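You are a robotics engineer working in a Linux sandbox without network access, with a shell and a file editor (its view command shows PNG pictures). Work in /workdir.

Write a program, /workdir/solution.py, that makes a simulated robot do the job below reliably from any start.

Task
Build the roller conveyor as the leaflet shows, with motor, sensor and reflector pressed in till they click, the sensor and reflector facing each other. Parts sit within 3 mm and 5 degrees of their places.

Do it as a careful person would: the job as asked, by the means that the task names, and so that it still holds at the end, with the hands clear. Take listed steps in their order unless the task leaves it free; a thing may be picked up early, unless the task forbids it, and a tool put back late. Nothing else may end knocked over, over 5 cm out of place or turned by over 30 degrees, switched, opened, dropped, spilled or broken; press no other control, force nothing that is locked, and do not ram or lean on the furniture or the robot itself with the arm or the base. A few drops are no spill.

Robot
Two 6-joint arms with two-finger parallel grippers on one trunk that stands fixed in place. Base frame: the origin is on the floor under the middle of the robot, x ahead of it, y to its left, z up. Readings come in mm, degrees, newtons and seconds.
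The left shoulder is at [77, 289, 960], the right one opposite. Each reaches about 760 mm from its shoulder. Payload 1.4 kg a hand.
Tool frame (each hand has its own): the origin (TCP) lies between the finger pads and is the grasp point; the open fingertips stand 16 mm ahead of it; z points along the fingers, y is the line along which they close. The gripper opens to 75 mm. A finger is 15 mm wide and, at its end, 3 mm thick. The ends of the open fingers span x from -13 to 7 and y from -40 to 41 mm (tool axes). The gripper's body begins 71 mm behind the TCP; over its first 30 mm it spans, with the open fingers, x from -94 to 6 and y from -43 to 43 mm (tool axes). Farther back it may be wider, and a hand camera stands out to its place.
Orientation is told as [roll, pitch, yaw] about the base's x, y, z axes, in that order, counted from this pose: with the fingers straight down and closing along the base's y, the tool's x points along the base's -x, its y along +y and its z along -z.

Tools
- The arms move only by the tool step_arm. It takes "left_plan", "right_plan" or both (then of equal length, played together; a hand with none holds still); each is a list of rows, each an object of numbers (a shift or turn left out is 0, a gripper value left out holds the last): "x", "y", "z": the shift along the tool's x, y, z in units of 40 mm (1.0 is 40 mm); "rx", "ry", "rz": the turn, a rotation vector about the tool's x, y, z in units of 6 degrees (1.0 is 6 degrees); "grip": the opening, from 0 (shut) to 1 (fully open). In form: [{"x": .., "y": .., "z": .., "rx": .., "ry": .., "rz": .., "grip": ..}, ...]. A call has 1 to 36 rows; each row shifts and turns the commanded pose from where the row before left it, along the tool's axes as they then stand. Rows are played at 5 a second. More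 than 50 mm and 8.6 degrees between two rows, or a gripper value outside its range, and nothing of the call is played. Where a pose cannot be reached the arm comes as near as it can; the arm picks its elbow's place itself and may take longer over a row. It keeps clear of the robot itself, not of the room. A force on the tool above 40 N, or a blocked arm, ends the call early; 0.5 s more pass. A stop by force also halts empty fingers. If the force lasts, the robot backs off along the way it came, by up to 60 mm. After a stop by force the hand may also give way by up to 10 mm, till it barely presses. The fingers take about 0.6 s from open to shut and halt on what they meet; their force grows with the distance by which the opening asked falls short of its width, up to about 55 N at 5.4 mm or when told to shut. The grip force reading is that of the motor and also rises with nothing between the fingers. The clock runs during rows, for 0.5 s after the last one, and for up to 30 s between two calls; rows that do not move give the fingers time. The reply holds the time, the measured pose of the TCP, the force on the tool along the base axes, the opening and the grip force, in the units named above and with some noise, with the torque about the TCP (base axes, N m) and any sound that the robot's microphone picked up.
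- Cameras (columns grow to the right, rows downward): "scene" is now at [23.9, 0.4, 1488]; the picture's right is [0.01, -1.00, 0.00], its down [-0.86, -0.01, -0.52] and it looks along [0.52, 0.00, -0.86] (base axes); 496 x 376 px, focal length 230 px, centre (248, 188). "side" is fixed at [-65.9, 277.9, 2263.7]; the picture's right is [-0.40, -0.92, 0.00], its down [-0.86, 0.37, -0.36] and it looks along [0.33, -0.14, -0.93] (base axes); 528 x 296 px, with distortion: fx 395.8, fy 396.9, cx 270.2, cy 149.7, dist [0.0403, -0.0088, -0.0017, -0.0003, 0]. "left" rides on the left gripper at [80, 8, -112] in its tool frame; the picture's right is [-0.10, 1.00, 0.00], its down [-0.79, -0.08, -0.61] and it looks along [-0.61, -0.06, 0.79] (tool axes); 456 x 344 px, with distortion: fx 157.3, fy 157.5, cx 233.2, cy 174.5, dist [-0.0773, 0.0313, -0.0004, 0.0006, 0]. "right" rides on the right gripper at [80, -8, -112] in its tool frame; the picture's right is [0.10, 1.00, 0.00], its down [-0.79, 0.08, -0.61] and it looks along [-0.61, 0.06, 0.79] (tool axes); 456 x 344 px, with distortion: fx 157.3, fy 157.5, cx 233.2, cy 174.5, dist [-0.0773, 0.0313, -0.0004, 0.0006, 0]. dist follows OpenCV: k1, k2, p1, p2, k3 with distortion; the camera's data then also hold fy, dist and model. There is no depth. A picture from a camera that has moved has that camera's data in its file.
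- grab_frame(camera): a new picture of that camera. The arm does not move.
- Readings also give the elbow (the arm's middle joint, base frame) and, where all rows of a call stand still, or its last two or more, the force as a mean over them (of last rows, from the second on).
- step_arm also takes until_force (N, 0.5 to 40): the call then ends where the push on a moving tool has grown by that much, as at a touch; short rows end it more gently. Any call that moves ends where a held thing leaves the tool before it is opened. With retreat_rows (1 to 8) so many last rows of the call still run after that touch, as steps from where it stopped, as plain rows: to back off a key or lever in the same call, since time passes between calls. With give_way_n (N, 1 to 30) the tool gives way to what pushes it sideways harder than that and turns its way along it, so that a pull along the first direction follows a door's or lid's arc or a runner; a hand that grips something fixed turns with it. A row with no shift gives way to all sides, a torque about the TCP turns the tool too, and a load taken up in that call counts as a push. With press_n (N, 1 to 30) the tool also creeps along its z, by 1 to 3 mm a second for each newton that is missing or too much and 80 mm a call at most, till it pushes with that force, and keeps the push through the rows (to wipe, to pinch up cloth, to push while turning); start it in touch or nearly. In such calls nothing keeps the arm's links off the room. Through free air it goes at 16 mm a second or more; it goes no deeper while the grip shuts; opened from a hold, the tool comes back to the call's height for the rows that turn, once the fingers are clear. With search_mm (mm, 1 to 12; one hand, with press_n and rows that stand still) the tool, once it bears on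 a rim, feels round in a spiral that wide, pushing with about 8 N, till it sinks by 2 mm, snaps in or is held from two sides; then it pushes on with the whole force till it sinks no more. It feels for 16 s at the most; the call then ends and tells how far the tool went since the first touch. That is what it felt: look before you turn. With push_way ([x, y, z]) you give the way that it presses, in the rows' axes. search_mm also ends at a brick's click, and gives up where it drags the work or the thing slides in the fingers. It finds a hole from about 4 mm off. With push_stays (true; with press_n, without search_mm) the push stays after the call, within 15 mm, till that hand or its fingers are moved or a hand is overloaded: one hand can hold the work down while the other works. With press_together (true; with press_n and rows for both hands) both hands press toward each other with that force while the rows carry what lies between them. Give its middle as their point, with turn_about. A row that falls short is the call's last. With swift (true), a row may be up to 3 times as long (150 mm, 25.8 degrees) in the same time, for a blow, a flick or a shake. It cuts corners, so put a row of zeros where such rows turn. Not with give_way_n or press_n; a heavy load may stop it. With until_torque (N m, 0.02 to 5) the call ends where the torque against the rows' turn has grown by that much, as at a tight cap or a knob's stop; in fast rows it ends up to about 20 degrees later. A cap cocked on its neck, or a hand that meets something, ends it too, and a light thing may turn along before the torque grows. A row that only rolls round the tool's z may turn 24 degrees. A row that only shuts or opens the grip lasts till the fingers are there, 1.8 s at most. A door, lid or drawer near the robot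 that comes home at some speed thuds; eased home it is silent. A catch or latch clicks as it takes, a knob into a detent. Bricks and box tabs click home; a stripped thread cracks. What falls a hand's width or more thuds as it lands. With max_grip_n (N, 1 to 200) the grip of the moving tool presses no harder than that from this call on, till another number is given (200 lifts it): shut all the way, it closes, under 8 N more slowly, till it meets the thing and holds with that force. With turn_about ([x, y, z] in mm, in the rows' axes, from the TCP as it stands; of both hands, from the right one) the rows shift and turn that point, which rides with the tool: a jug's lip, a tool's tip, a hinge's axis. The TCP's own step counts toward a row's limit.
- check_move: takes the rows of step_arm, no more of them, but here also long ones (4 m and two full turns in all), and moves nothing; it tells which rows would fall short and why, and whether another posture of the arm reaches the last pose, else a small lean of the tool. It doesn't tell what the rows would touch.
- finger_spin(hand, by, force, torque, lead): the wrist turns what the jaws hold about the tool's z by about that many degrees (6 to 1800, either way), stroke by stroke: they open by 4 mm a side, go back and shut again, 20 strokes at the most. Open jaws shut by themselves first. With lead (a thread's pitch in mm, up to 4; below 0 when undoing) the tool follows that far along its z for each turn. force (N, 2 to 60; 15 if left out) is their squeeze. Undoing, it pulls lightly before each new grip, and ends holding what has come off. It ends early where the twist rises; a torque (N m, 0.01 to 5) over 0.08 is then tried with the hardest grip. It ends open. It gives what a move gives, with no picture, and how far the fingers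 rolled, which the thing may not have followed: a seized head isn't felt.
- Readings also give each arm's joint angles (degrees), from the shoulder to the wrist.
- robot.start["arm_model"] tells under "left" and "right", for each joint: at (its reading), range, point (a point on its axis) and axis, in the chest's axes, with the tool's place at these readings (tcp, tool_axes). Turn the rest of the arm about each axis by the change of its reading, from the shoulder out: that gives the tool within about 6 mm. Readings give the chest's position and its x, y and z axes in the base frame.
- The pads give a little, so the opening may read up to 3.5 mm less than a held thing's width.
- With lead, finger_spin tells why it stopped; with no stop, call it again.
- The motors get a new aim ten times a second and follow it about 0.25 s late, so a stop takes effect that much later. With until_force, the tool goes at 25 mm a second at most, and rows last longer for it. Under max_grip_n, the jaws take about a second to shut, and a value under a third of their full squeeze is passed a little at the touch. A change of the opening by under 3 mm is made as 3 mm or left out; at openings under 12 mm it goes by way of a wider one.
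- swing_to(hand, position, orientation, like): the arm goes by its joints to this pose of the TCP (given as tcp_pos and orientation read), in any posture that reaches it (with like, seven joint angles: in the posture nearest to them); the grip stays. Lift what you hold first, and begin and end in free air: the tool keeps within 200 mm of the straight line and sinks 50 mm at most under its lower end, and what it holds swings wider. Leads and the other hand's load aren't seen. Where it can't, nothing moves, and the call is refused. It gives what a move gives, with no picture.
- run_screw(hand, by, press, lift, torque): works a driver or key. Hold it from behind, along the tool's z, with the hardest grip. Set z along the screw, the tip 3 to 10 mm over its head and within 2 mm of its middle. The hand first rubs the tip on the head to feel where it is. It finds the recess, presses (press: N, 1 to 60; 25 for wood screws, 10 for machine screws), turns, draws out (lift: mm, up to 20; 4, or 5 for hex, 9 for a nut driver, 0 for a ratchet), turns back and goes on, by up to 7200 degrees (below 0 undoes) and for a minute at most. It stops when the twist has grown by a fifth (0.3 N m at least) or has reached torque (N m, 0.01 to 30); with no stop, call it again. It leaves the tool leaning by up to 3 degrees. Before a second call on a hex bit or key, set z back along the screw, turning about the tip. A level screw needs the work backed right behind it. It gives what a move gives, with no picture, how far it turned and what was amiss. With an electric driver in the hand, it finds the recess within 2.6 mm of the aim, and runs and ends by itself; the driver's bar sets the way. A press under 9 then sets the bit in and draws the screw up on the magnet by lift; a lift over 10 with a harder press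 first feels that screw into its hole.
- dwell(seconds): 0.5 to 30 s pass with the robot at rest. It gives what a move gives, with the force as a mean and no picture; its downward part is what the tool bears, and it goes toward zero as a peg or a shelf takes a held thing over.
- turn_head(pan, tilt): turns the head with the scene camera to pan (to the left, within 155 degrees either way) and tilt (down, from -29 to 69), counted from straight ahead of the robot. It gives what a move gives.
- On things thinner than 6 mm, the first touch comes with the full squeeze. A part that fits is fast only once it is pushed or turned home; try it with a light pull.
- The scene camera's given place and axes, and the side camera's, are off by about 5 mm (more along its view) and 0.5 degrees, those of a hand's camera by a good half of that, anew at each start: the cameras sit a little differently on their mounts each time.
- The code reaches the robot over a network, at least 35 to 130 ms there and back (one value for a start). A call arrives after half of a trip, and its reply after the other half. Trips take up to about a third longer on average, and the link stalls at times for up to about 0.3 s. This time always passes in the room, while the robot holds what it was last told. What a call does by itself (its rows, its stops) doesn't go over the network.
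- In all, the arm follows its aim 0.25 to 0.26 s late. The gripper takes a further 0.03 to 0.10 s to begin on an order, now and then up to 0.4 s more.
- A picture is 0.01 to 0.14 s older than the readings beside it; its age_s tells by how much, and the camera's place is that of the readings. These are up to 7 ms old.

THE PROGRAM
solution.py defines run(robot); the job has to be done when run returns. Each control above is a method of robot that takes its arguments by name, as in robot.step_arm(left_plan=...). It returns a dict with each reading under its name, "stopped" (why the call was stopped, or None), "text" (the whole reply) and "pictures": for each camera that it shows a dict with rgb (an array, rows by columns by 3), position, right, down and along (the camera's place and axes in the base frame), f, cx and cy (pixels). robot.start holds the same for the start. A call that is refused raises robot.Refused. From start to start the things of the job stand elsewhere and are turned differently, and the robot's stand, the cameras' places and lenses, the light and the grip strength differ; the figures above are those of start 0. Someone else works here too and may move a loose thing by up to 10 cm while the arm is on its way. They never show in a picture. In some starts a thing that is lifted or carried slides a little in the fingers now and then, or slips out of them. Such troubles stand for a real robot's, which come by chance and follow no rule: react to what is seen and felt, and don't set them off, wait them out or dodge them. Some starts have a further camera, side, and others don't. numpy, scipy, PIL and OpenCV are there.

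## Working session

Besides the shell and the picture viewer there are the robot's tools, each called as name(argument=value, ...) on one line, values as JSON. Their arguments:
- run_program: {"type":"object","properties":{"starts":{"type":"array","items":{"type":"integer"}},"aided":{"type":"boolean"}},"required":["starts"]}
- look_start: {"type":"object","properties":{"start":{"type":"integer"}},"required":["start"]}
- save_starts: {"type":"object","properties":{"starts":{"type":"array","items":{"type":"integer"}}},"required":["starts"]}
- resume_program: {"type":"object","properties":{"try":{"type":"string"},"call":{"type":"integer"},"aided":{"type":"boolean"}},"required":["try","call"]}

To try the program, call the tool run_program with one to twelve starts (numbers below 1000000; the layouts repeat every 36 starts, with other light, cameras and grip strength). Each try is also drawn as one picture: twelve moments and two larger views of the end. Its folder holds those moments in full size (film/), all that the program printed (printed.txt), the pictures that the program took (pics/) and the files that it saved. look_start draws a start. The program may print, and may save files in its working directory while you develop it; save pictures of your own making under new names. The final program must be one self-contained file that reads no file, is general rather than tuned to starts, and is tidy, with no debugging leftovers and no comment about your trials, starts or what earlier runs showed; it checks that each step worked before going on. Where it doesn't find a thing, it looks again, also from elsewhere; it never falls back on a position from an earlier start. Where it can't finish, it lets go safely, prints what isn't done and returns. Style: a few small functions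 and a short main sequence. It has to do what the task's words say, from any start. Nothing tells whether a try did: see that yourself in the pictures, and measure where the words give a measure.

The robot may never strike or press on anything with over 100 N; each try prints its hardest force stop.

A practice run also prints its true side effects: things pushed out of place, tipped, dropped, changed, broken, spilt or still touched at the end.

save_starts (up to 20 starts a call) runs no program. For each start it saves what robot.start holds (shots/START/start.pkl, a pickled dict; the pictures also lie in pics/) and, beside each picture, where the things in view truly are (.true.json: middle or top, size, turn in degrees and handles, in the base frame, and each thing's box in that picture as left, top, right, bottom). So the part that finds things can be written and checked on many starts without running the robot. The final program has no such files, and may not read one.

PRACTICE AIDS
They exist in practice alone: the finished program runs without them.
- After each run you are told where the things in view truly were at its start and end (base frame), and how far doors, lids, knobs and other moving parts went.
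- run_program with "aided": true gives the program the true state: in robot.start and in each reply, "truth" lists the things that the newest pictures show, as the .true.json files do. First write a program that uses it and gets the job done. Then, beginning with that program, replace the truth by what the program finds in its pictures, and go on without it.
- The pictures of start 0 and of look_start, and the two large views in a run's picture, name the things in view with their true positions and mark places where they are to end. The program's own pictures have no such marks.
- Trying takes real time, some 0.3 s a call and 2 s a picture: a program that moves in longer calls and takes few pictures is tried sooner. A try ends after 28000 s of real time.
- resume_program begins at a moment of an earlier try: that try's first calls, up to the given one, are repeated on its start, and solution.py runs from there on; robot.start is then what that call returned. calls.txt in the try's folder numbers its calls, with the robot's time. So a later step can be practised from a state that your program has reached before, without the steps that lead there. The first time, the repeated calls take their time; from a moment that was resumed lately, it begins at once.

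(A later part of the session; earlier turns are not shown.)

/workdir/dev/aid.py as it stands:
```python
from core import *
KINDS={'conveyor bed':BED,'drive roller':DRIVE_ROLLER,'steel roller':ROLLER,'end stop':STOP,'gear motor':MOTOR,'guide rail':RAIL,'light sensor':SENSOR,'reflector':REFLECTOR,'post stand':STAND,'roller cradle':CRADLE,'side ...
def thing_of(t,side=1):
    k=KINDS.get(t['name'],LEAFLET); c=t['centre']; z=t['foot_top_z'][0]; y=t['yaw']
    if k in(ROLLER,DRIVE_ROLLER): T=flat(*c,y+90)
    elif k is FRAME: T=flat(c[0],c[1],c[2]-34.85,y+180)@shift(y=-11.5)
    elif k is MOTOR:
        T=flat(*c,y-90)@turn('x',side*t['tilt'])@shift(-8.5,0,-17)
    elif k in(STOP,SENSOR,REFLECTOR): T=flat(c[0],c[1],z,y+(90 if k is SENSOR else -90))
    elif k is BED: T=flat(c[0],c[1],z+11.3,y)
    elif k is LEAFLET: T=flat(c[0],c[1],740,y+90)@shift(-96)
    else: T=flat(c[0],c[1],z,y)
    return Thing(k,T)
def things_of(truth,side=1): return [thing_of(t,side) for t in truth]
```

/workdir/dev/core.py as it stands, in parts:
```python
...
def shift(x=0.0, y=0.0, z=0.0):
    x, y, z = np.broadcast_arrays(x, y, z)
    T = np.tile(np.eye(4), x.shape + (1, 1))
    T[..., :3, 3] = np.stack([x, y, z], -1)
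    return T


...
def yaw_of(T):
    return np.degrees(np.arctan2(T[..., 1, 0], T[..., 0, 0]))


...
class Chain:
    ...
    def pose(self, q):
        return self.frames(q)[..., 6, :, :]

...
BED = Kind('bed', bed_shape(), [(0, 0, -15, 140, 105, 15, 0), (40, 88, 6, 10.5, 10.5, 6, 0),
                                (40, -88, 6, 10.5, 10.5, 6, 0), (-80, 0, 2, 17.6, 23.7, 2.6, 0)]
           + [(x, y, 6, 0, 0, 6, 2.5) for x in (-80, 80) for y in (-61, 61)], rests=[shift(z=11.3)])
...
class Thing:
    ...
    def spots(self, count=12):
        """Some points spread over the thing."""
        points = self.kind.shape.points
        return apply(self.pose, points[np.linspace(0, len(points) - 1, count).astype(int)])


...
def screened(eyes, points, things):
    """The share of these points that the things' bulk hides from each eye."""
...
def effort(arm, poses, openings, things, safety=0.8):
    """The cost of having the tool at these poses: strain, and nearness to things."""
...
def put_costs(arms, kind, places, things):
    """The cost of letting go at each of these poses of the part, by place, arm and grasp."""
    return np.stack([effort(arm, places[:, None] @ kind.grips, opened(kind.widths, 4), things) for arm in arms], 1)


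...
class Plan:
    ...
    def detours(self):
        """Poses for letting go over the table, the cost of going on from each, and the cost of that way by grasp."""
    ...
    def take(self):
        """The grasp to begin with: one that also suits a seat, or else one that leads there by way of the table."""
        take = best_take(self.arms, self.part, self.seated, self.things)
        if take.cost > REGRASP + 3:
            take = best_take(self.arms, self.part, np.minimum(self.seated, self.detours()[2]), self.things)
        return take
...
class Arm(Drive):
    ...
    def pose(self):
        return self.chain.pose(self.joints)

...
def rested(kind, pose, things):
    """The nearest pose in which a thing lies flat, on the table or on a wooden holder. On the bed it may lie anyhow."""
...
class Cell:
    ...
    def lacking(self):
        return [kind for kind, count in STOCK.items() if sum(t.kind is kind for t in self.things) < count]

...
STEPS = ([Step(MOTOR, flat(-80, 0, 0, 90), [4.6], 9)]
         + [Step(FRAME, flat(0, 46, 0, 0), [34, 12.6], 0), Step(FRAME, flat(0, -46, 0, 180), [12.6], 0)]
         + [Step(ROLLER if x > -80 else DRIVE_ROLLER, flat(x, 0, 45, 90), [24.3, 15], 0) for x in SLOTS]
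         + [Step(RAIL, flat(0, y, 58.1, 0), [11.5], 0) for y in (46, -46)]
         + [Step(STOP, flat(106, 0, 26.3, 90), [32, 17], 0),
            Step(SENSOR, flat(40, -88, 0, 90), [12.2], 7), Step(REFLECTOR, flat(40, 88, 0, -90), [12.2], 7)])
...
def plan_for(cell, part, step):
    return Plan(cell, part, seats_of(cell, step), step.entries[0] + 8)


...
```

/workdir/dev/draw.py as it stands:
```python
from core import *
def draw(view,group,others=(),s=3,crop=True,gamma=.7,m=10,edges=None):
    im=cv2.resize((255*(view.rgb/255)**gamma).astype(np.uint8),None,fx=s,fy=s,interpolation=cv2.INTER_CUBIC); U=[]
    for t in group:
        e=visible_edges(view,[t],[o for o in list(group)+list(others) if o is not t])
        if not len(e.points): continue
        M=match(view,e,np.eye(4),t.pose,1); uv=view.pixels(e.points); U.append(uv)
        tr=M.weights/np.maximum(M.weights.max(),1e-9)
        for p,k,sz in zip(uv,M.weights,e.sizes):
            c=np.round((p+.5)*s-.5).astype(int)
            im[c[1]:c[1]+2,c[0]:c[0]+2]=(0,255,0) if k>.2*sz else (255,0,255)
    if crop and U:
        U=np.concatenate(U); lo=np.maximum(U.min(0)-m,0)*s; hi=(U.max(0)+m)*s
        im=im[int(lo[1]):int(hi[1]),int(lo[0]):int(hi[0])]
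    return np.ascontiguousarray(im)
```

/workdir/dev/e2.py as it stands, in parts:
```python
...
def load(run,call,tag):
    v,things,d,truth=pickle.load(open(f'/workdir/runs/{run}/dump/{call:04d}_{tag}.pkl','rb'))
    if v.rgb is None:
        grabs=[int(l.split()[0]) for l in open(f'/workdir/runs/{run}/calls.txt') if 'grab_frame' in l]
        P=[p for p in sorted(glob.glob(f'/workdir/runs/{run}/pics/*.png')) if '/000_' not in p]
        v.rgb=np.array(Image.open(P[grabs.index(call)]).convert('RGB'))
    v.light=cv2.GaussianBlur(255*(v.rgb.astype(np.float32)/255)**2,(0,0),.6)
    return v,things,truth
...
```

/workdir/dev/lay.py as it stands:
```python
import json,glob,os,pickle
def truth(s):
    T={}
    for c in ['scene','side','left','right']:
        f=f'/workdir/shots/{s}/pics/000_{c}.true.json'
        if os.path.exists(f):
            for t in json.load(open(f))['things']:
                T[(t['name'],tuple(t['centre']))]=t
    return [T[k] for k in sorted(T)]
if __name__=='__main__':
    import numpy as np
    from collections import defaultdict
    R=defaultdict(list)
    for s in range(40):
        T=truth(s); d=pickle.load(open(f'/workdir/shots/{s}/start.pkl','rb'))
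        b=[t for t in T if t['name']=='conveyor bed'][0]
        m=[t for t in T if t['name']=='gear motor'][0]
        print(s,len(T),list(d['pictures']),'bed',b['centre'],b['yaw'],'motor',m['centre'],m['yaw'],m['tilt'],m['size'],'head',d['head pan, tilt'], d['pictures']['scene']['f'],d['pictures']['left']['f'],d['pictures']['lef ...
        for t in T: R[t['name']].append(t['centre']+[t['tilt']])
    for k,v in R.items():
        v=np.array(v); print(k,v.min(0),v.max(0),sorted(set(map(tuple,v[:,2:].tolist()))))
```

```bash
cd /workdir/dev; cat > a1.py <<'EOF'
from aid import *
from lay import truth
import pickle
out=[]
for s in range(36):
    b=[t for t in things_of(truth(s)) if t.kind is BED][0]; P=[(b.pose@STEPS[i].seat)[:2,3] for i in (10,1,2,8,9,0,11,12)]
    D=[min(norm(p-[60,300]),norm(p-[60,-300])) for p in P]
    out.append((round(D[0]),s,*np.round(b.pose[:2,3]).astype(int).tolist(),round(yaw_of(b.pose)),round(max(D[1:3])),round(D[5]),round(max(D[6:]))))
for o in sorted(out,reverse=True): print(*o,end=' | ')
print()
for s in (0,36,1,37,2,38,3,39):
    d=pickle.load(open(f'../shots/{s}/start.pkl','rb')); print(s,d['chest position'],d['arm_model']['left']['point'][0],end='; ')
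EOF
python a1.py
```

```text
572 25 457 45 -12 490 398 488 | 538 14 515 98 -92 541 474 594 | 526 7 468 194 -2 434 344 486 | 519 27 520 163 -91 524 465 576 | 510 12 489 67 -85 527 449 584 | 509 23 512 57 -95 556 487 610 | 508 24 517 199 -86 512 452 564 | 495 4 512 184 -95 512 460 561 | 485 10 403 130 -9 399 307 453 | 477 15 494 -32 98 553 484 587 | 474 18 446 79 -89 485 410 541 | 466 9 405 108 -82 432 352 490 | 458 29 418 132 -85 436 362 492 | 456 3 438 58 -89 488 410 544 | 453 22 424 65 -86 471 391 528 | 452 32 431 158 -86 439 371 494 | 444 35 485 -55 -92 530 509 550 | 444 19 458 191 -95 458 406 507 | 439 0 445 -1 -85 523 438 546 | 430 6 377 101 -92 415 341 471 | 428 28 490 15 177 505 586 448 | 427 2 425 52 -99 483 414 537 | 401 20 394 43 -96 461 386 511 | 391 31 443 -8 157 481 526 435 | 378 30 369 29 -92 448 366 488 | 375 8 431 117 92 455 457 478 | 359 17 454 113 -167 466 501 469 | 353 21 459 127 -169 462 503 462 | 349 34 389 -1 159 431 486 382 | 343 16 385 33 178 432 487 374 | 322 5 372 32 168 417 483 360 | 321 11 432 131 -175 433 480 428 | 319 33 406 57 155 433 502 401 | 307 13 274 180 -93 287 222 342 | 261 1 348 99 172 374 424 368 | 231 26 341 115 151 343 416 317 | 
0 [0.0, 0.1, 960.2] [60.0, 300.0, -40.9]; 36 [0.2, 0.0, 960.0] [60.0, 300.0, -40.9]; 1 [-0.1, -0.0, 960.1] [60.0, 300.0, -40.9]; 37 [0.1, -0.0, 960.0] [60.0, 300.0, -40.9]; 2 [-0.0, 0.2, 960.0] [60.0, 300.0, -40.9]; 38 [0.0, -0.1, 960.0] [60.0, 300.0, -40.9]; 3 [0.1, -0.0, 960.1] [60.0, 300.0, -40.9]; 39 [-0.1, 0.1, 959.9] [60.0, 300.0, -40.9]; 
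```

```bash
cd /workdir/dev; cat > a1.py <<'EOF'
from harness import *
cell,i,n=pickle.load(open('../runs/029_start13/step0.pkl','rb'))
np.set_printoptions(precision=1,suppress=True,linewidth=170)
v,t,_,tr=pickle.load(open('../runs/029_start13/dump/0109_load.pkl','rb'))
cell.things=[x for x in cell.things if x.kind in(MOUNT,BED,LEAFLET)]+[x for x in things_of(tr) if x.kind not in(BED,LEAFLET,MOTOR)]
for x in things_of(pickle.load(open('../runs/029_start13/dump/0112_load.pkl','rb'))[3]):
    if x.kind not in(BED,LEAFLET,MOTOR) and all(norm(x.middle-o.middle)>20 for o in cell.things): cell.things.append(x)
part=t[0]; part.pose=rested(MOTOR,part.pose,[]); cell.things.append(part); step=STEPS[0]
print(cell.lacking() and [k.name for k in cell.lacking()],cell.bed.pose[:3,3])
for it in range(3):
    plan=plan_for(cell,part,step); k=plan.take(); ai=cell.arms.index(k.arm)
    print('pose',part.pose[:3,3],part.pose[2,:3],yaw_of(part.pose),'take',k.cost,k.arm.side,k.grasp,'seated',plan.seated.min(1),[np.flatnonzero(s<15) for s in plan.seated])
    P,on,held=plan.detours(); c2=on+effort(k.arm,shift(z=3)@P@MOTOR.grips[k.grasp],38,plan.things,0); j=c2.argmin()
    print(' place',P[j][:3,3],P[j][2,:3],on[j],c2[j],'held',held[ai,k.grasp])
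    part.pose=rested(MOTOR,P[j],[])
    again=put_costs(cell.arms,MOTOR,part.pose[None],plan.things)[0]+MOTOR.costs+REGRASP; tot=again+np.minimum(held,plan.seated); a,g=np.unravel_index(tot.argmin(),tot.shape)
    print(' next',a,g,again[a,g],held[a,g],plan.seated[a,g],screened((part.pose@MOTOR.grips[g]@shift(80,0,-112))[None,:3,3],part.spots(),plan.things),[effort(cell.arms[a],(part.pose@MOTOR.grips[g])[None],w,plan.things+[part]) for w in (65,67,75)])
EOF
python a1.py; python pl1.py 25
```

```text
['cradle'] [273.4 182.7 750.8]
pose [457.5 133.4 754. ] [ 0. -1.  0.] -72.68337711238566 take 16.71073680341281 left 140 seated [0. 4.] [array([ 8,  9, 10, 11, 43, 44, 45, 46, 47, 48, 49, 50, 81, 82, 83, 84, 85, 86, 87, 88, 89, 90]), array([41, 42])]
 place [476.1 275.7 745.9] [ 0.  -0.4  0.9] 9.017549476964515 10.885622956981889 held 16.634711372728393
 next 0 9 6.240901499023247 6.318354644157594 0.0011887542158782879 [0.] [array([0.1]), array([0.1]), array([0.1])]
pose [482.4 279.3 740. ] [0. 0. 1.] -59.99999999999999 take 0.2420902532391252 left 9 seated [0. 4.] [array([ 8,  9, 10, 11, 43, 44, 45, 46, 47, 48, 49, 50, 81, 82, 83, 84, 85, 86, 87, 88, 89, 90]), array([41, 42])]
 place [475. 275. 740.] [0. 0. 1.] 6.239771699186736 6.318350116750715 held 6.318354644157594
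 next 0 9 6.238582944970858 6.318354644157594 0.0011887542158782879 [0.] [array([0.1]), array([0.1]), array([0.1])]
pose [475. 275. 740.] [0. 0. 1.] -59.99999999999999 take 0.2397716991867363 left 9 seated [0. 4.] [array([ 8,  9, 10, 11, 43, 44, 45, 46, 47, 48, 49, 50, 81, 82, 83, 84, 85, 86, 87, 88, 89, 90]), array([41, 42])]
 place [475. 275. 740.] [0. 0. 1.] 6.239771699186736 6.318350116750715 held 6.318354644157594
 next 0 9 6.238582944970858 6.318354644157594 0.0011887542158782879 [0.] [array([0.1]), array([0.1]), array([0.1])]
25 [457.  45.] -12 250 R19L10L0 L0 L3^10 R4 R1 R1 R2 R3 L1 L1 R2 R1 R8 36s
```

```bash
cd /workdir; ls; wc -l src/*.py dev/final.py
```

```text
dev
pics
runs
shots
solution.py
src
start0
view
    68 src/p1_base.py
   174 src/p2_arm.py
   247 src/p3_shapes.py
   183 src/p4_plan.py
   141 src/p5_vision.py
   292 src/p6_hand.py
   216 src/p7_find.py
   158 src/p8_cell.py
   456 src/p9_work.py
  1901 dev/final.py
  3836 total
```

```bash
cd /workdir; cat src/p9_work.py
```

```text
# ---------------------------------------------------------------- handling the parts

Step = namedtuple('Step', 'kind seat entries tilt')      # entries: the heights over its seat at which a part may catch
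STEPS = ([Step(MOTOR, flat(-80, 0, 0, 90), [4.6], 9)]
         + [Step(FRAME, flat(0, 46, 0, 0), [34, 12.6], 0), Step(FRAME, flat(0, -46, 0, 180), [12.6], 0)]
         + [Step(ROLLER if x > -80 else DRIVE_ROLLER, flat(x, 0, 45, 90), [24.3, 15], 0) for x in SLOTS]
         + [Step(RAIL, flat(0, y, 58.1, 0), [11.5], 0) for y in (46, -46)]
         + [Step(STOP, flat(106, 0, 26.3, 90), [32, 17], 0),
            Step(SENSOR, flat(40, -88, 0, 90), [12.2], 7), Step(REFLECTOR, flat(40, 88, 0, -90), [12.2], 7)])
HOVER = 50                               # the height over its seat at which a part is clear of all
ATTEMPTS = 4


def seats_of(cell, step):
    """The poses in which a part is at home. Those that rest on the frames follow the frames' play."""
    seat = cell.bed.pose @ step.seat
    plays = [untwist(inv(seat) @ t.pose @ inv(cell.bed.pose @ t.seat) @ seat) for t in cell.assembly
             if t.kind is FRAME and step.seat[2, 3] > 0 and abs(t.seat[1, 3] - step.seat[1, 3]) < 50]
    if plays:
        seat = seat @ twist(np.mean(plays, 0) * [1, 1, 0, 0, 0, 1])
    rolls = LEANS if step.kind in (ROLLER, DRIVE_ROLLER) else [0]
    return np.array([seat @ turn('z', 180 * half) @ turn('x', roll) for half in {0, step.kind.half_turn} for roll in rolls])


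def plan_for(cell, part, step):
    return Plan(cell, part, seats_of(cell, step), step.entries[0] + 8)


def hover_over(arm, tool, least, opening, things):
    """Travel to the lowest pose over this one that leaves room all round."""
    poses = np.array([arm.over(tool, height) for height in np.linspace(least, 160, 5)])
    room = arm.room(arm.joints_for(poses), opening, things)
    arm.travel(poses[np.minimum(room, 12).argmax()], things, None if arm.load else opening)


def lower(arm, tool, height, bend=None):
    """Move straight to a height over a tool pose."""
    arm.glide([arm.over(tool, h) for h in np.linspace(arm.pose[2, 3] - tool[2, 3], height, 4)[1:]], bend)


def choose(cell, step):
    """Take a close look at the handiest part for a step, and plan how to grasp it."""
    parts = [t for t in cell.things if t.kind is step.kind and not t.fitted]
    seated = plan_for(cell, parts[0], step).seated
    takes = [best_take(cell.arms, t, np.minimum(seated, REGRASP + 3), cell.besides(t)) for t in parts]
    part, take = min(zip(parts, takes), key=lambda pair: pair[1].cost)
    view = cell.look_at(take.arm, part.spots(), 170 + part.kind.shape.radius / 2, (0, 35, -35)[cell.mishaps % 3], part)
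    if view:
        cell.refresh(view, part)
    if set(cell.lacking()) - set(HOLDERS):
        raise Trouble('something has been moved')
    take = plan_for(cell, part, step).take()
    note('take', part.kind.name, take.cost, take.arm.side, take.grasp, take.opening)  #dbg
    if take.tool is None:
        raise Trouble(f'no way to grasp the {part.kind.name}')
    return part, take


def close_in(cell, arm, part, take):
    """Bring the open fingers round a part, looking as the hand comes down."""
    expected, planned = part.pose, inv(part.pose) @ take.tool
    hover_over(arm, take.tool, 65, take.opening, cell.things)
    views = [cell.look(arm)]
    cell.refresh(views[0], part)
    if part not in cell.things or norm(apply(part.pose, part.kind.shape.corners) - apply(expected, part.kind.shape.corners), axis=1).max() > 22:
        raise Trouble(f'the {part.kind.name} is not where it was')
    for height in (30, 0):
        tool = part.pose @ planned
        lower(arm, tool, height)
        arm.settle(arm.over(tool, height), 2.2)
        views.append(cell.look(arm))
        for some in (views[-1:], views):
            found = fit(some, [part], shift(*part.middle), (3, 3, 2, 0.5, 0.5, 3), COARSE[2:], cell.besides(part), wary=len(some) > 1)
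            note('close', height, found.quality, found.size, untwist(shift(*-part.middle) @ found.motion @ shift(*part.middle)), view=(views[-1], [part]) if len(some) == 1 else None)  #dbg
            if found.quality < 0.3:
                raise Trouble(f'the {part.kind.name} is not where it was')
        part.pose = found.motion @ part.pose
    if orient(views[-1], part, cell.besides(part)):
        raise Trouble(f'the {part.kind.name} lies another way round')
    tool = part.pose @ planned
    arm.settle(tool, 2)
    return tool


def pick(cell, part, take):
    """Grasp a part, lift it, and see how it sits in the fingers."""
    arm, kind = cell.use(take.arm), part.kind
    part.failed.append(take.grasp)
    tool = close_in(cell, arm, part, take)
    for attempt in range(3):
        slack = untwist(inv(arm.pose) @ tool) * [1, 0, 1, 0, 1, 0]
        arm.grip(0)
        note('gripped', arm.width, kind.widths[take.grasp], arm.miss(tool, tool[:3, 3]))  #dbg
        if -5 < arm.width - kind.widths[take.grasp] < 2:
            break
        arm.grip(take.opening)
        if attempt or norm(untwist(inv(tool) @ part.pose @ kind.grips[take.grasp])[3:]) < 0.1:
            arm.dip(-3, tool[:3, 3])
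    else:
        raise Trouble(f'the {kind.name} is not in the fingers as it should be')
    arm.grasp = part.failed.pop()
    cell.things.remove(part)
    arm.load, arm.hold = part, twist(slack) @ inv(kind.grips[take.grasp])
    arm.rise(45)
    sight_load(arm, [cell.look(arm)], cell.things, 1.5)
    return arm


def refit(views, part, starts, frame, leeway, others):
    """Fit a part from several poses, the likeliest first. Leave it in the best, and return that fit's quality."""
    options = []
    for part.pose in starts:
        found = fit(views, [part], frame, leeway, COARSE[1:] + FINE[-1:], others, wary=True)
        part.pose = found.motion @ part.pose
        support = np.mean([colour_support(view, part, others) for view in views])
        options.append((found.quality + support - 0.09 * bool(options), found.quality, part.pose))
    _, quality, part.pose = max(options, key=lambda option: option[0])
    part.option = int(np.argmax([o[0] for o in options]))  #dbg
    return quality


def sight_load(arm, views, others, sideways, tool=None):
    """Measure how the part sits between the pads, where it may have slid down or swung round."""
    tool, part = arm.pose if tool is None else tool, arm.load
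    frame = tool @ shift(z=PAD) @ turn('y', np.degrees(np.arctan2(-tool[2, 0], -tool[2, 2])))
    local, radius = inv(frame) @ tool @ arm.hold, part.kind.shape.radius
    slides = [*shift(z=np.arange(0, min(np.ptp(apply(local, part.kind.shape.corners)[:, 2]) / 2.5, 25), 4)),
              *turn('y', np.array([-450, 450]) / radius), *[shift(x) for x in (-10, 10, -20, 20) if abs(x) < radius / 5]]
    quality = refit(views, part, frame @ slides @ local, frame, (sideways, 0.7, 3, 0.7, 3, 0.7), others)
    note('load', quality, part.option, untwist(inv(frame) @ part.pose @ inv(local)), arm.width, view=(views[0], [part]))  #dbg
    if quality < 0.25:
        raise Trouble(f'the {part.kind.name} does not show in the fingers')
    arm.hold = inv(tool) @ part.pose


def let_go(cell, arm):
    part, arm.load = arm.load, None
    cell.things.append(part)
    arm.relax()
    arm.grip(opened(arm.width + 1.5, 4))
    arm.rise(50)


def set_down(cell, arm, place):
    """Lower the held part onto the table till it touches, and let go."""
    hover_over(arm, place @ inv(arm.hold), 35, arm.width, cell.things)
    sight_load(arm, [cell.look(arm)], cell.things, 0.3)
    tool = place @ inv(arm.hold)
    lower(arm, tool, 6)
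    arm.settle(shift(z=5) @ tool, 2, (40, 40, 50))
    for depth in (2, 6, 10):
        lower(arm, tool, -depth, 0)
        note('down', depth, arm.miss(tool, tool[:3, 3]))  #dbg
        if arm.pose[2, 3] > tool[2, 3] - depth + 3:
            break
    arm.load.pose = rested(arm.load.kind, place, [])
    let_go(cell, arm)


def watch(cell, arm, seat, slant):
    """Bring the other arm's camera to see the held part over its seat from the side. Return the arms that see it."""
    tools = shift(z=np.array([30, 10, 80])) @ seat @ inv(arm.hold)
    postures = [arm.joints, *np.where(np.isnan(arm.chain.solve(tools)), arm.joints, arm.chain.solve(tools))]
    part = Thing(arm.load.kind, tools[0] @ arm.hold)
    sight, things = part.middle - (tools[0] @ arm.mount)[:3, 3], [*cell.things, Thing(part.kind, arm.held)]
    for margin in (40, 20):
        pose, cost = viewpoint(arm.partner, part.spots(24), 215, things + [arm.body(postures, margin)],
                               cell.things + [arm.body(postures[1:2])], slant=slant, across=sight / norm(sight))
        eye = part.middle - (pose @ arm.partner.mount)[:3, 3]  #dbg
        note('watch', cost, norm(eye), np.degrees(np.arccos(eye @ sight / norm(eye) / norm(sight))))  #dbg
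        with contextlib.suppress(Trouble):
            if np.isfinite(cost):
                arm.partner.travel(pose, things, 75)
                return [arm, arm.partner]
    return [arm]


def sight_assembly(cell, arm, part):
    """A view that is set right by the assembly in it, and the motion from the arm's world to the true one."""
    view, assembly = cell.look(arm), cell.assembly
    found = fit([view], assembly, shift(*part.middle), (4, 4, 4, 1, 1, 1), COARSE[1:], [part, *cell.besides(part, *assembly)])
    note('view', found.quality, found.size, untwist(shift(*-part.middle) @ found.motion @ shift(*part.middle)))  #dbg
    if found.quality < 0.4:
        raise Trouble('the bed is not where it was')
    view.pose = inv(found.motion) @ view.pose
    return view, inv(found.motion)


def measure_play(cell, views, part):
    """Find how the frames stand and lean within the play of their pins."""
    for frame in [t for t in cell.assembly if t.kind is FRAME]:
        frame.pose = seat = cell.bed.pose @ frame.seat
        frame.pose = fit(views, [frame], seat, (1, 1, 0.1, 1, 0.1, 0.5), FINE, [part, *cell.besides(part, frame)]).motion @ seat


class Fitting:
    """Puts the part that an arm holds into one of a step's seats."""

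    def __init__(self, cell, arm, step, index):
        self.cell, self.arm, self.step, self.index = cell, arm, step, index
        self.part, self.seat, self.arms = arm.load, seats_of(cell, step)[index], [arm]
        self.attempt, arm.clicked = 0, False

    def locate(self):
        """Measure where the seat lies for this arm."""
        self.part.pose = self.arm.held
        view, motion = sight_assembly(self.cell, self.arm, self.part)
        self.seat = inv(motion) @ seats_of(self.cell, self.step)[self.index]
        note('bed', self.offset(), view=(view, [Thing(self.part.kind, motion @ self.arm.held)] + self.cell.assembly))  #dbg
        return view, motion

    def sight(self):
        """Measure the seat, and with both cameras the part in the fingers."""
        view, motion = self.locate()
        views = [view] + [sight_assembly(self.cell, other, self.part)[0] for other in self.arms[1:]]
        measure_play(self.cell, views, self.part)
        sight_load(self.arm, views, self.cell.things, 3 if len(views) > 1 else 0.3, motion @ self.arm.pose)
        self.seat = inv(motion) @ seats_of(self.cell, self.step)[self.index]
        note('both', self.offset(), view=(views[-1], [self.part] + self.cell.assembly))  #dbg

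    def offset(self):  #dbg
        return untwist(inv(self.seat) @ self.arm.held)  #dbg
  #dbg
    def heights(self):
        """How far the part's corners are above their places."""
        corners = self.part.kind.shape.corners
        return apply(self.arm.held, corners)[:, 2] - apply(self.seat, corners)[:, 2]

    def dip(self, offset, entry, room):
        """Hold the part at an offset with some room over an entry, so that the shoulder alone swings it in, and do that."""
        arm, length = self.arm, self.part.kind.shape.corners[:, 0].max()
        for round_ in range(8):
            goal = shift(z=entry) @ self.seat @ offset
            joints, point = arm.joints_for(goal @ inv(arm.hold)), goal[:3, 3]
            way = arm.chain.levers(joints, point)[1, :3]
            over = arm.chain.pose(joints + SHOULDER * np.degrees(room / way[2]))
            if gap(arm.pose, over)[0] > 10:
                lower(arm, over, 0)
            elif not arm.nudge(over, point, 0.7 + 0.1 * round_, np.maximum(np.array([0.25, 0.25, 0.6]) * length, 15), way):
                break
            (self.sight if self.attempt % 2 and round_ == 0 else self.locate)()
        note('aimed', arm.miss(over, point), way / way[2], round_)  #dbg
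        arm.dip(self.heights().mean() - entry + 6, point)
        note('dipped', entry, self.offset())  #dbg

    def passed(self, entry):
        return self.heights().max() < entry - 2.5

    def drop_in(self):
        """Lower the part into its seat, on later attempts a little aside."""
        arm, entries, turns = self.arm, self.step.entries, self.attempt + ATTEMPTS * (len(self.part.failed) - 1)
        offset = shift(*np.array([np.cos(2.4 * turns), np.sin(2.4 * turns)]) * 0.7 * np.sqrt(turns // 2))
        for above, entry in zip([99] + entries, entries):
            if not self.passed(entry):
                self.dip(offset, entry, min(above - entry - 4, 8))
                self.locate()
            if not self.passed(entry):
                arm.rub(4)
                self.locate()
                note('rubbed', entry, self.offset())  #dbg
            if not self.passed(entry):
                return False
        for _ in range(2):
            arm.push(arm.pressing((0, 0, -3)))
        self.centre()
        felt = self.heights()
        self.sight()
        heights = np.maximum(felt, self.heights())
        note('seated', felt.mean(), felt.max(), self.heights().mean(), self.heights().max())  #dbg
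        return heights.mean() < 0.4 * entries[-1] and heights.max() < 0.6 * entries[-1]

    def centre(self):
        """Shift the seated part to the middle of its play. A frame that leans under it is stood up that way."""
        for round_ in range(4):
            home = inv(self.locate()[1]) @ self.cell.bed.pose @ self.step.seat
            off = (inv(home) @ self.arm.held)[:2, 3]
            off *= np.abs(off) > (1.2, 2.2)
            if round_ == 3 or not off.any():
                return
            self.arm.relax()
            self.arm.nudge(shift(*[0, 0, 0.5] - home[:3, :2] @ off) @ self.arm.pose, home[:3, 3], 0, (30, 30, 30))

    def slide_in(self):
        """Set the part's foot down with a corner in its socket, slide it into that corner, stand it up and press."""
        arm, entry, corners = self.arm, self.step.entries[0], np.array([45, 135, 225, 315])
        offsets = turn('z', corners) @ shift(-6.5 if self.part.kind is MOTOR else -4) @ turn('y', self.step.tilt) @ turn('z', -corners)
        ways = (self.seat @ turn('z', corners))[:, :3, 0]
        cost = effort(arm, shift(z=entry) @ self.seat @ offsets @ inv(arm.hold), arm.width, self.cell.things, 0)
        cost -= ways @ (self.seat[:3, 3] - arm.chain.base) / 125
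        best = np.argsort(cost)[self.attempt % max(1, (cost < cost.min() + 12).sum())]
        note('corner', cost, best)  #dbg
        self.dip(offsets[best], entry, 8)
        self.slide(ways[best])
        if norm(self.aside()) > 7:
            return False
        upright = untwist(inv(arm.held) @ shift(*arm.held[:3, 3] - self.seat[:3, 3]) @ self.seat)
        arm.glide([arm.held @ twist(share * upright) @ inv(arm.hold) for share in (0.33, 0.67, 1)],
                  arm.pressing(ways[best] - [0, 0, 3]))
        note('upright', self.offset())  #dbg
        arm.push(arm.pressing((0, 0, -4)))
        self.locate()
        if self.heights().mean() > 0.6 * entry:
            arm.rub(4)
            self.locate()
        note('sunk', self.heights().min(), self.heights().max())  #dbg
        return self.heights().mean() < 2.5 + 0.3 * entry + self.attempt / 2 and norm(self.aside()) < 7 and self.press_home()

    def aside(self):
        return (self.arm.held - self.seat)[:3, 3] * [1, 1, 0]

    def slide(self, way):
        """Slide the tilted part on the rim, towards the corner that lies this way, till it sinks."""
        arm, height = self.arm, self.heights().mean()
        for force in (1, 2, 3):
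            heading = (3 * way - self.aside()) / norm(3 * way - self.aside())
            arm.glide([shift(*heading * mm) @ arm.pose for mm in (2, 4, 6)], arm.pressing(force * heading - [0, 0, 2.5]))
            note('slid', force, self.offset())  #dbg
            if self.aside() @ way > (-1.5 if self.heights().mean() < height - 2 else 1.5):
                return

    def press(self, *forces):
        for force in forces:
            with contextlib.suppress(Trouble):
                if not self.arm.clicked:
                    self.arm.push(self.arm.pressing((0, 0, -force)))
                    note('press', force, self.offset())  #dbg
        return self.arm.clicked

    def press_home(self):
        """Press on the part till it clicks. If it sticks, let it settle between the fingers and press harder."""
        arm = self.cell.use(self.arm)
        self.arms = [arm]
        if not self.press(12, 18, 21):
            arm.relax()
            arm.grip(opened(arm.width, 3))
            arm.grip(0)
        with contextlib.suppress(Trouble):
            if not self.press(18):
                arm.rub(18)
                note('press rub', self.offset())  #dbg
        return self.press(24, 30)

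    def insert(self):
        """Get the part in. Where it stays on a rim, lift it, look anew and try again."""
        arm = self.arm
        hover_over(arm, self.seat @ inv(arm.hold), HOVER, arm.width, self.cell.things)
        for self.attempt in range(ATTEMPTS):
            self.arms = watch(self.cell, arm, self.seat, (50, 20, 70)[self.attempt % 3])
            self.sight()
            if self.slide_in() if self.step.tilt else self.drop_in():
                return
            arm.relax()
            arm.rise(HOVER - self.heights().mean())
        raise Trouble(f'the {self.part.kind.name} does not go in')

    def check(self):
        """Measure the part that has been let go against the bed, and count it as fitted if it is at home."""
        cell, part, lift = self.cell, self.part, self.step.entries[-1]
        part.pose = seat = seats_of(cell, self.step)[0]
        part.seat, views = inv(cell.bed.pose) @ seat, []
        for arm in self.arms:
            with contextlib.suppress(Trouble):
                views.append(sight_assembly(cell, arm, part)[0])
        slope = np.degrees(lift / part.kind.shape.corners[:, 0].max()) / 2
        starts = [seat, *shift(z=lift / 2) @ seat @ turn('y', [-slope, slope])]
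        quality = refit(views, part, starts, seat, (2, 2, 2, 2, 2, 2), cell.besides(part)) if views else 1
        part.fitted = self.arm.clicked or quality > 0.3 and distance(part.kind, part.pose, seat) < 7
        note('check', part.fitted, quality, getattr(part, 'option', 0), untwist(inv(seat) @ part.pose), view=(views[-1], [part] + cell.assembly) if views else None)  #dbg
        if part.fitted:
            part.pose = seat


def deliver(cell, arm, step):
    """Take the held part to its seat, or to a place on the table from which a better grasp leads there."""
    part, plan = arm.load, plan_for(cell, arm.load, step)
    tool, opening = inv(arm.hold), opened(arm.width, 4)
    direct = plan.seating(arm, tool, opening, 0) + 5 * part.failed.count(arm.grasp)
    cell.use(arm)
    if direct.min() > REGRASP:
        places, onward, _ = plan.detours()
        indirect = onward + effort(arm, shift(z=3) @ places @ tool, opening, cell.things, 0)
        note('detour', direct.min(), indirect.min(initial=999))  #dbg
        if (indirect < direct.min()).any():
            return set_down(cell, arm, places[indirect.argmin()])
    if np.isinf(direct.min()):
        raise Trouble(f'no way to put the {part.kind.name} down')
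    fitting = Fitting(cell, arm, step, direct.argmin())
    part.failed.append(arm.grasp)
    fitting.insert()
    let_go(cell, arm)
    fitting.check()


def recover(cell):
    """After a mishap: get the hands up, keep in them only what is really there, and see where the bed is."""
    for arm in cell.arms:
        if arm.pose[2, 3] < TABLE + 130:
            arm.relax()
            if not arm.load and arm.width < 70:
                arm.grip(opened(arm.width, 5))
            arm.rise(60)
        if arm.load:
            arm.grip(0)
        if arm.load and arm.width < 1.5:
            cell.things.append(Thing(arm.load.kind, rested(arm.load.kind, arm.held, cell.things)))
            arm.load = None
    cell.follow_bed()


def install(cell, step):
    goal, shaken = len(cell.assembly) + 1, False
    for _ in range(12):
        try:
            if shaken:
                recover(cell)
            shaken, arm = False, next((arm for arm in cell.arms if arm.load), None)
            if not arm:
                cell.complete()
                arm = pick(cell, *choose(cell, step))
            deliver(cell, arm, step)
        except Trouble as trouble:
            print('trying again:', trouble)
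            note('TROUBLE', trouble)  #dbg
            cell.mishaps, shaken = cell.mishaps + 1, True
        if len(cell.assembly) == goal:
            return
    raise Trouble(f'the {step.kind.name} is not in its place')


def put_away(cell):
    """Set down whatever is still in a hand, and park the arms."""
    for arm in [arm for arm in cell.arms if arm.load] * 3:
        with contextlib.suppress(Trouble):
            recover(cell)
            if arm.load:
                places = free_places(arm.load, cell.things, cell.rim)
                costs = effort(arm, shift(z=3) @ places @ inv(arm.hold), opened(arm.width, 4), cell.things, 0)
                if np.isfinite(costs).any():
                    set_down(cell, arm, places[costs.argmin()])
    for arm in cell.arms * 2:
        with contextlib.suppress(Trouble):
            cell.use(arm)


def run(robot):
    cell = Cell(robot)
    try:
        get_to_know(cell)
        for step in STEPS:
            install(cell, step)
        print('the conveyor is built')
    except Trouble as trouble:
        print('not finished:', trouble)
    put_away(cell)
```

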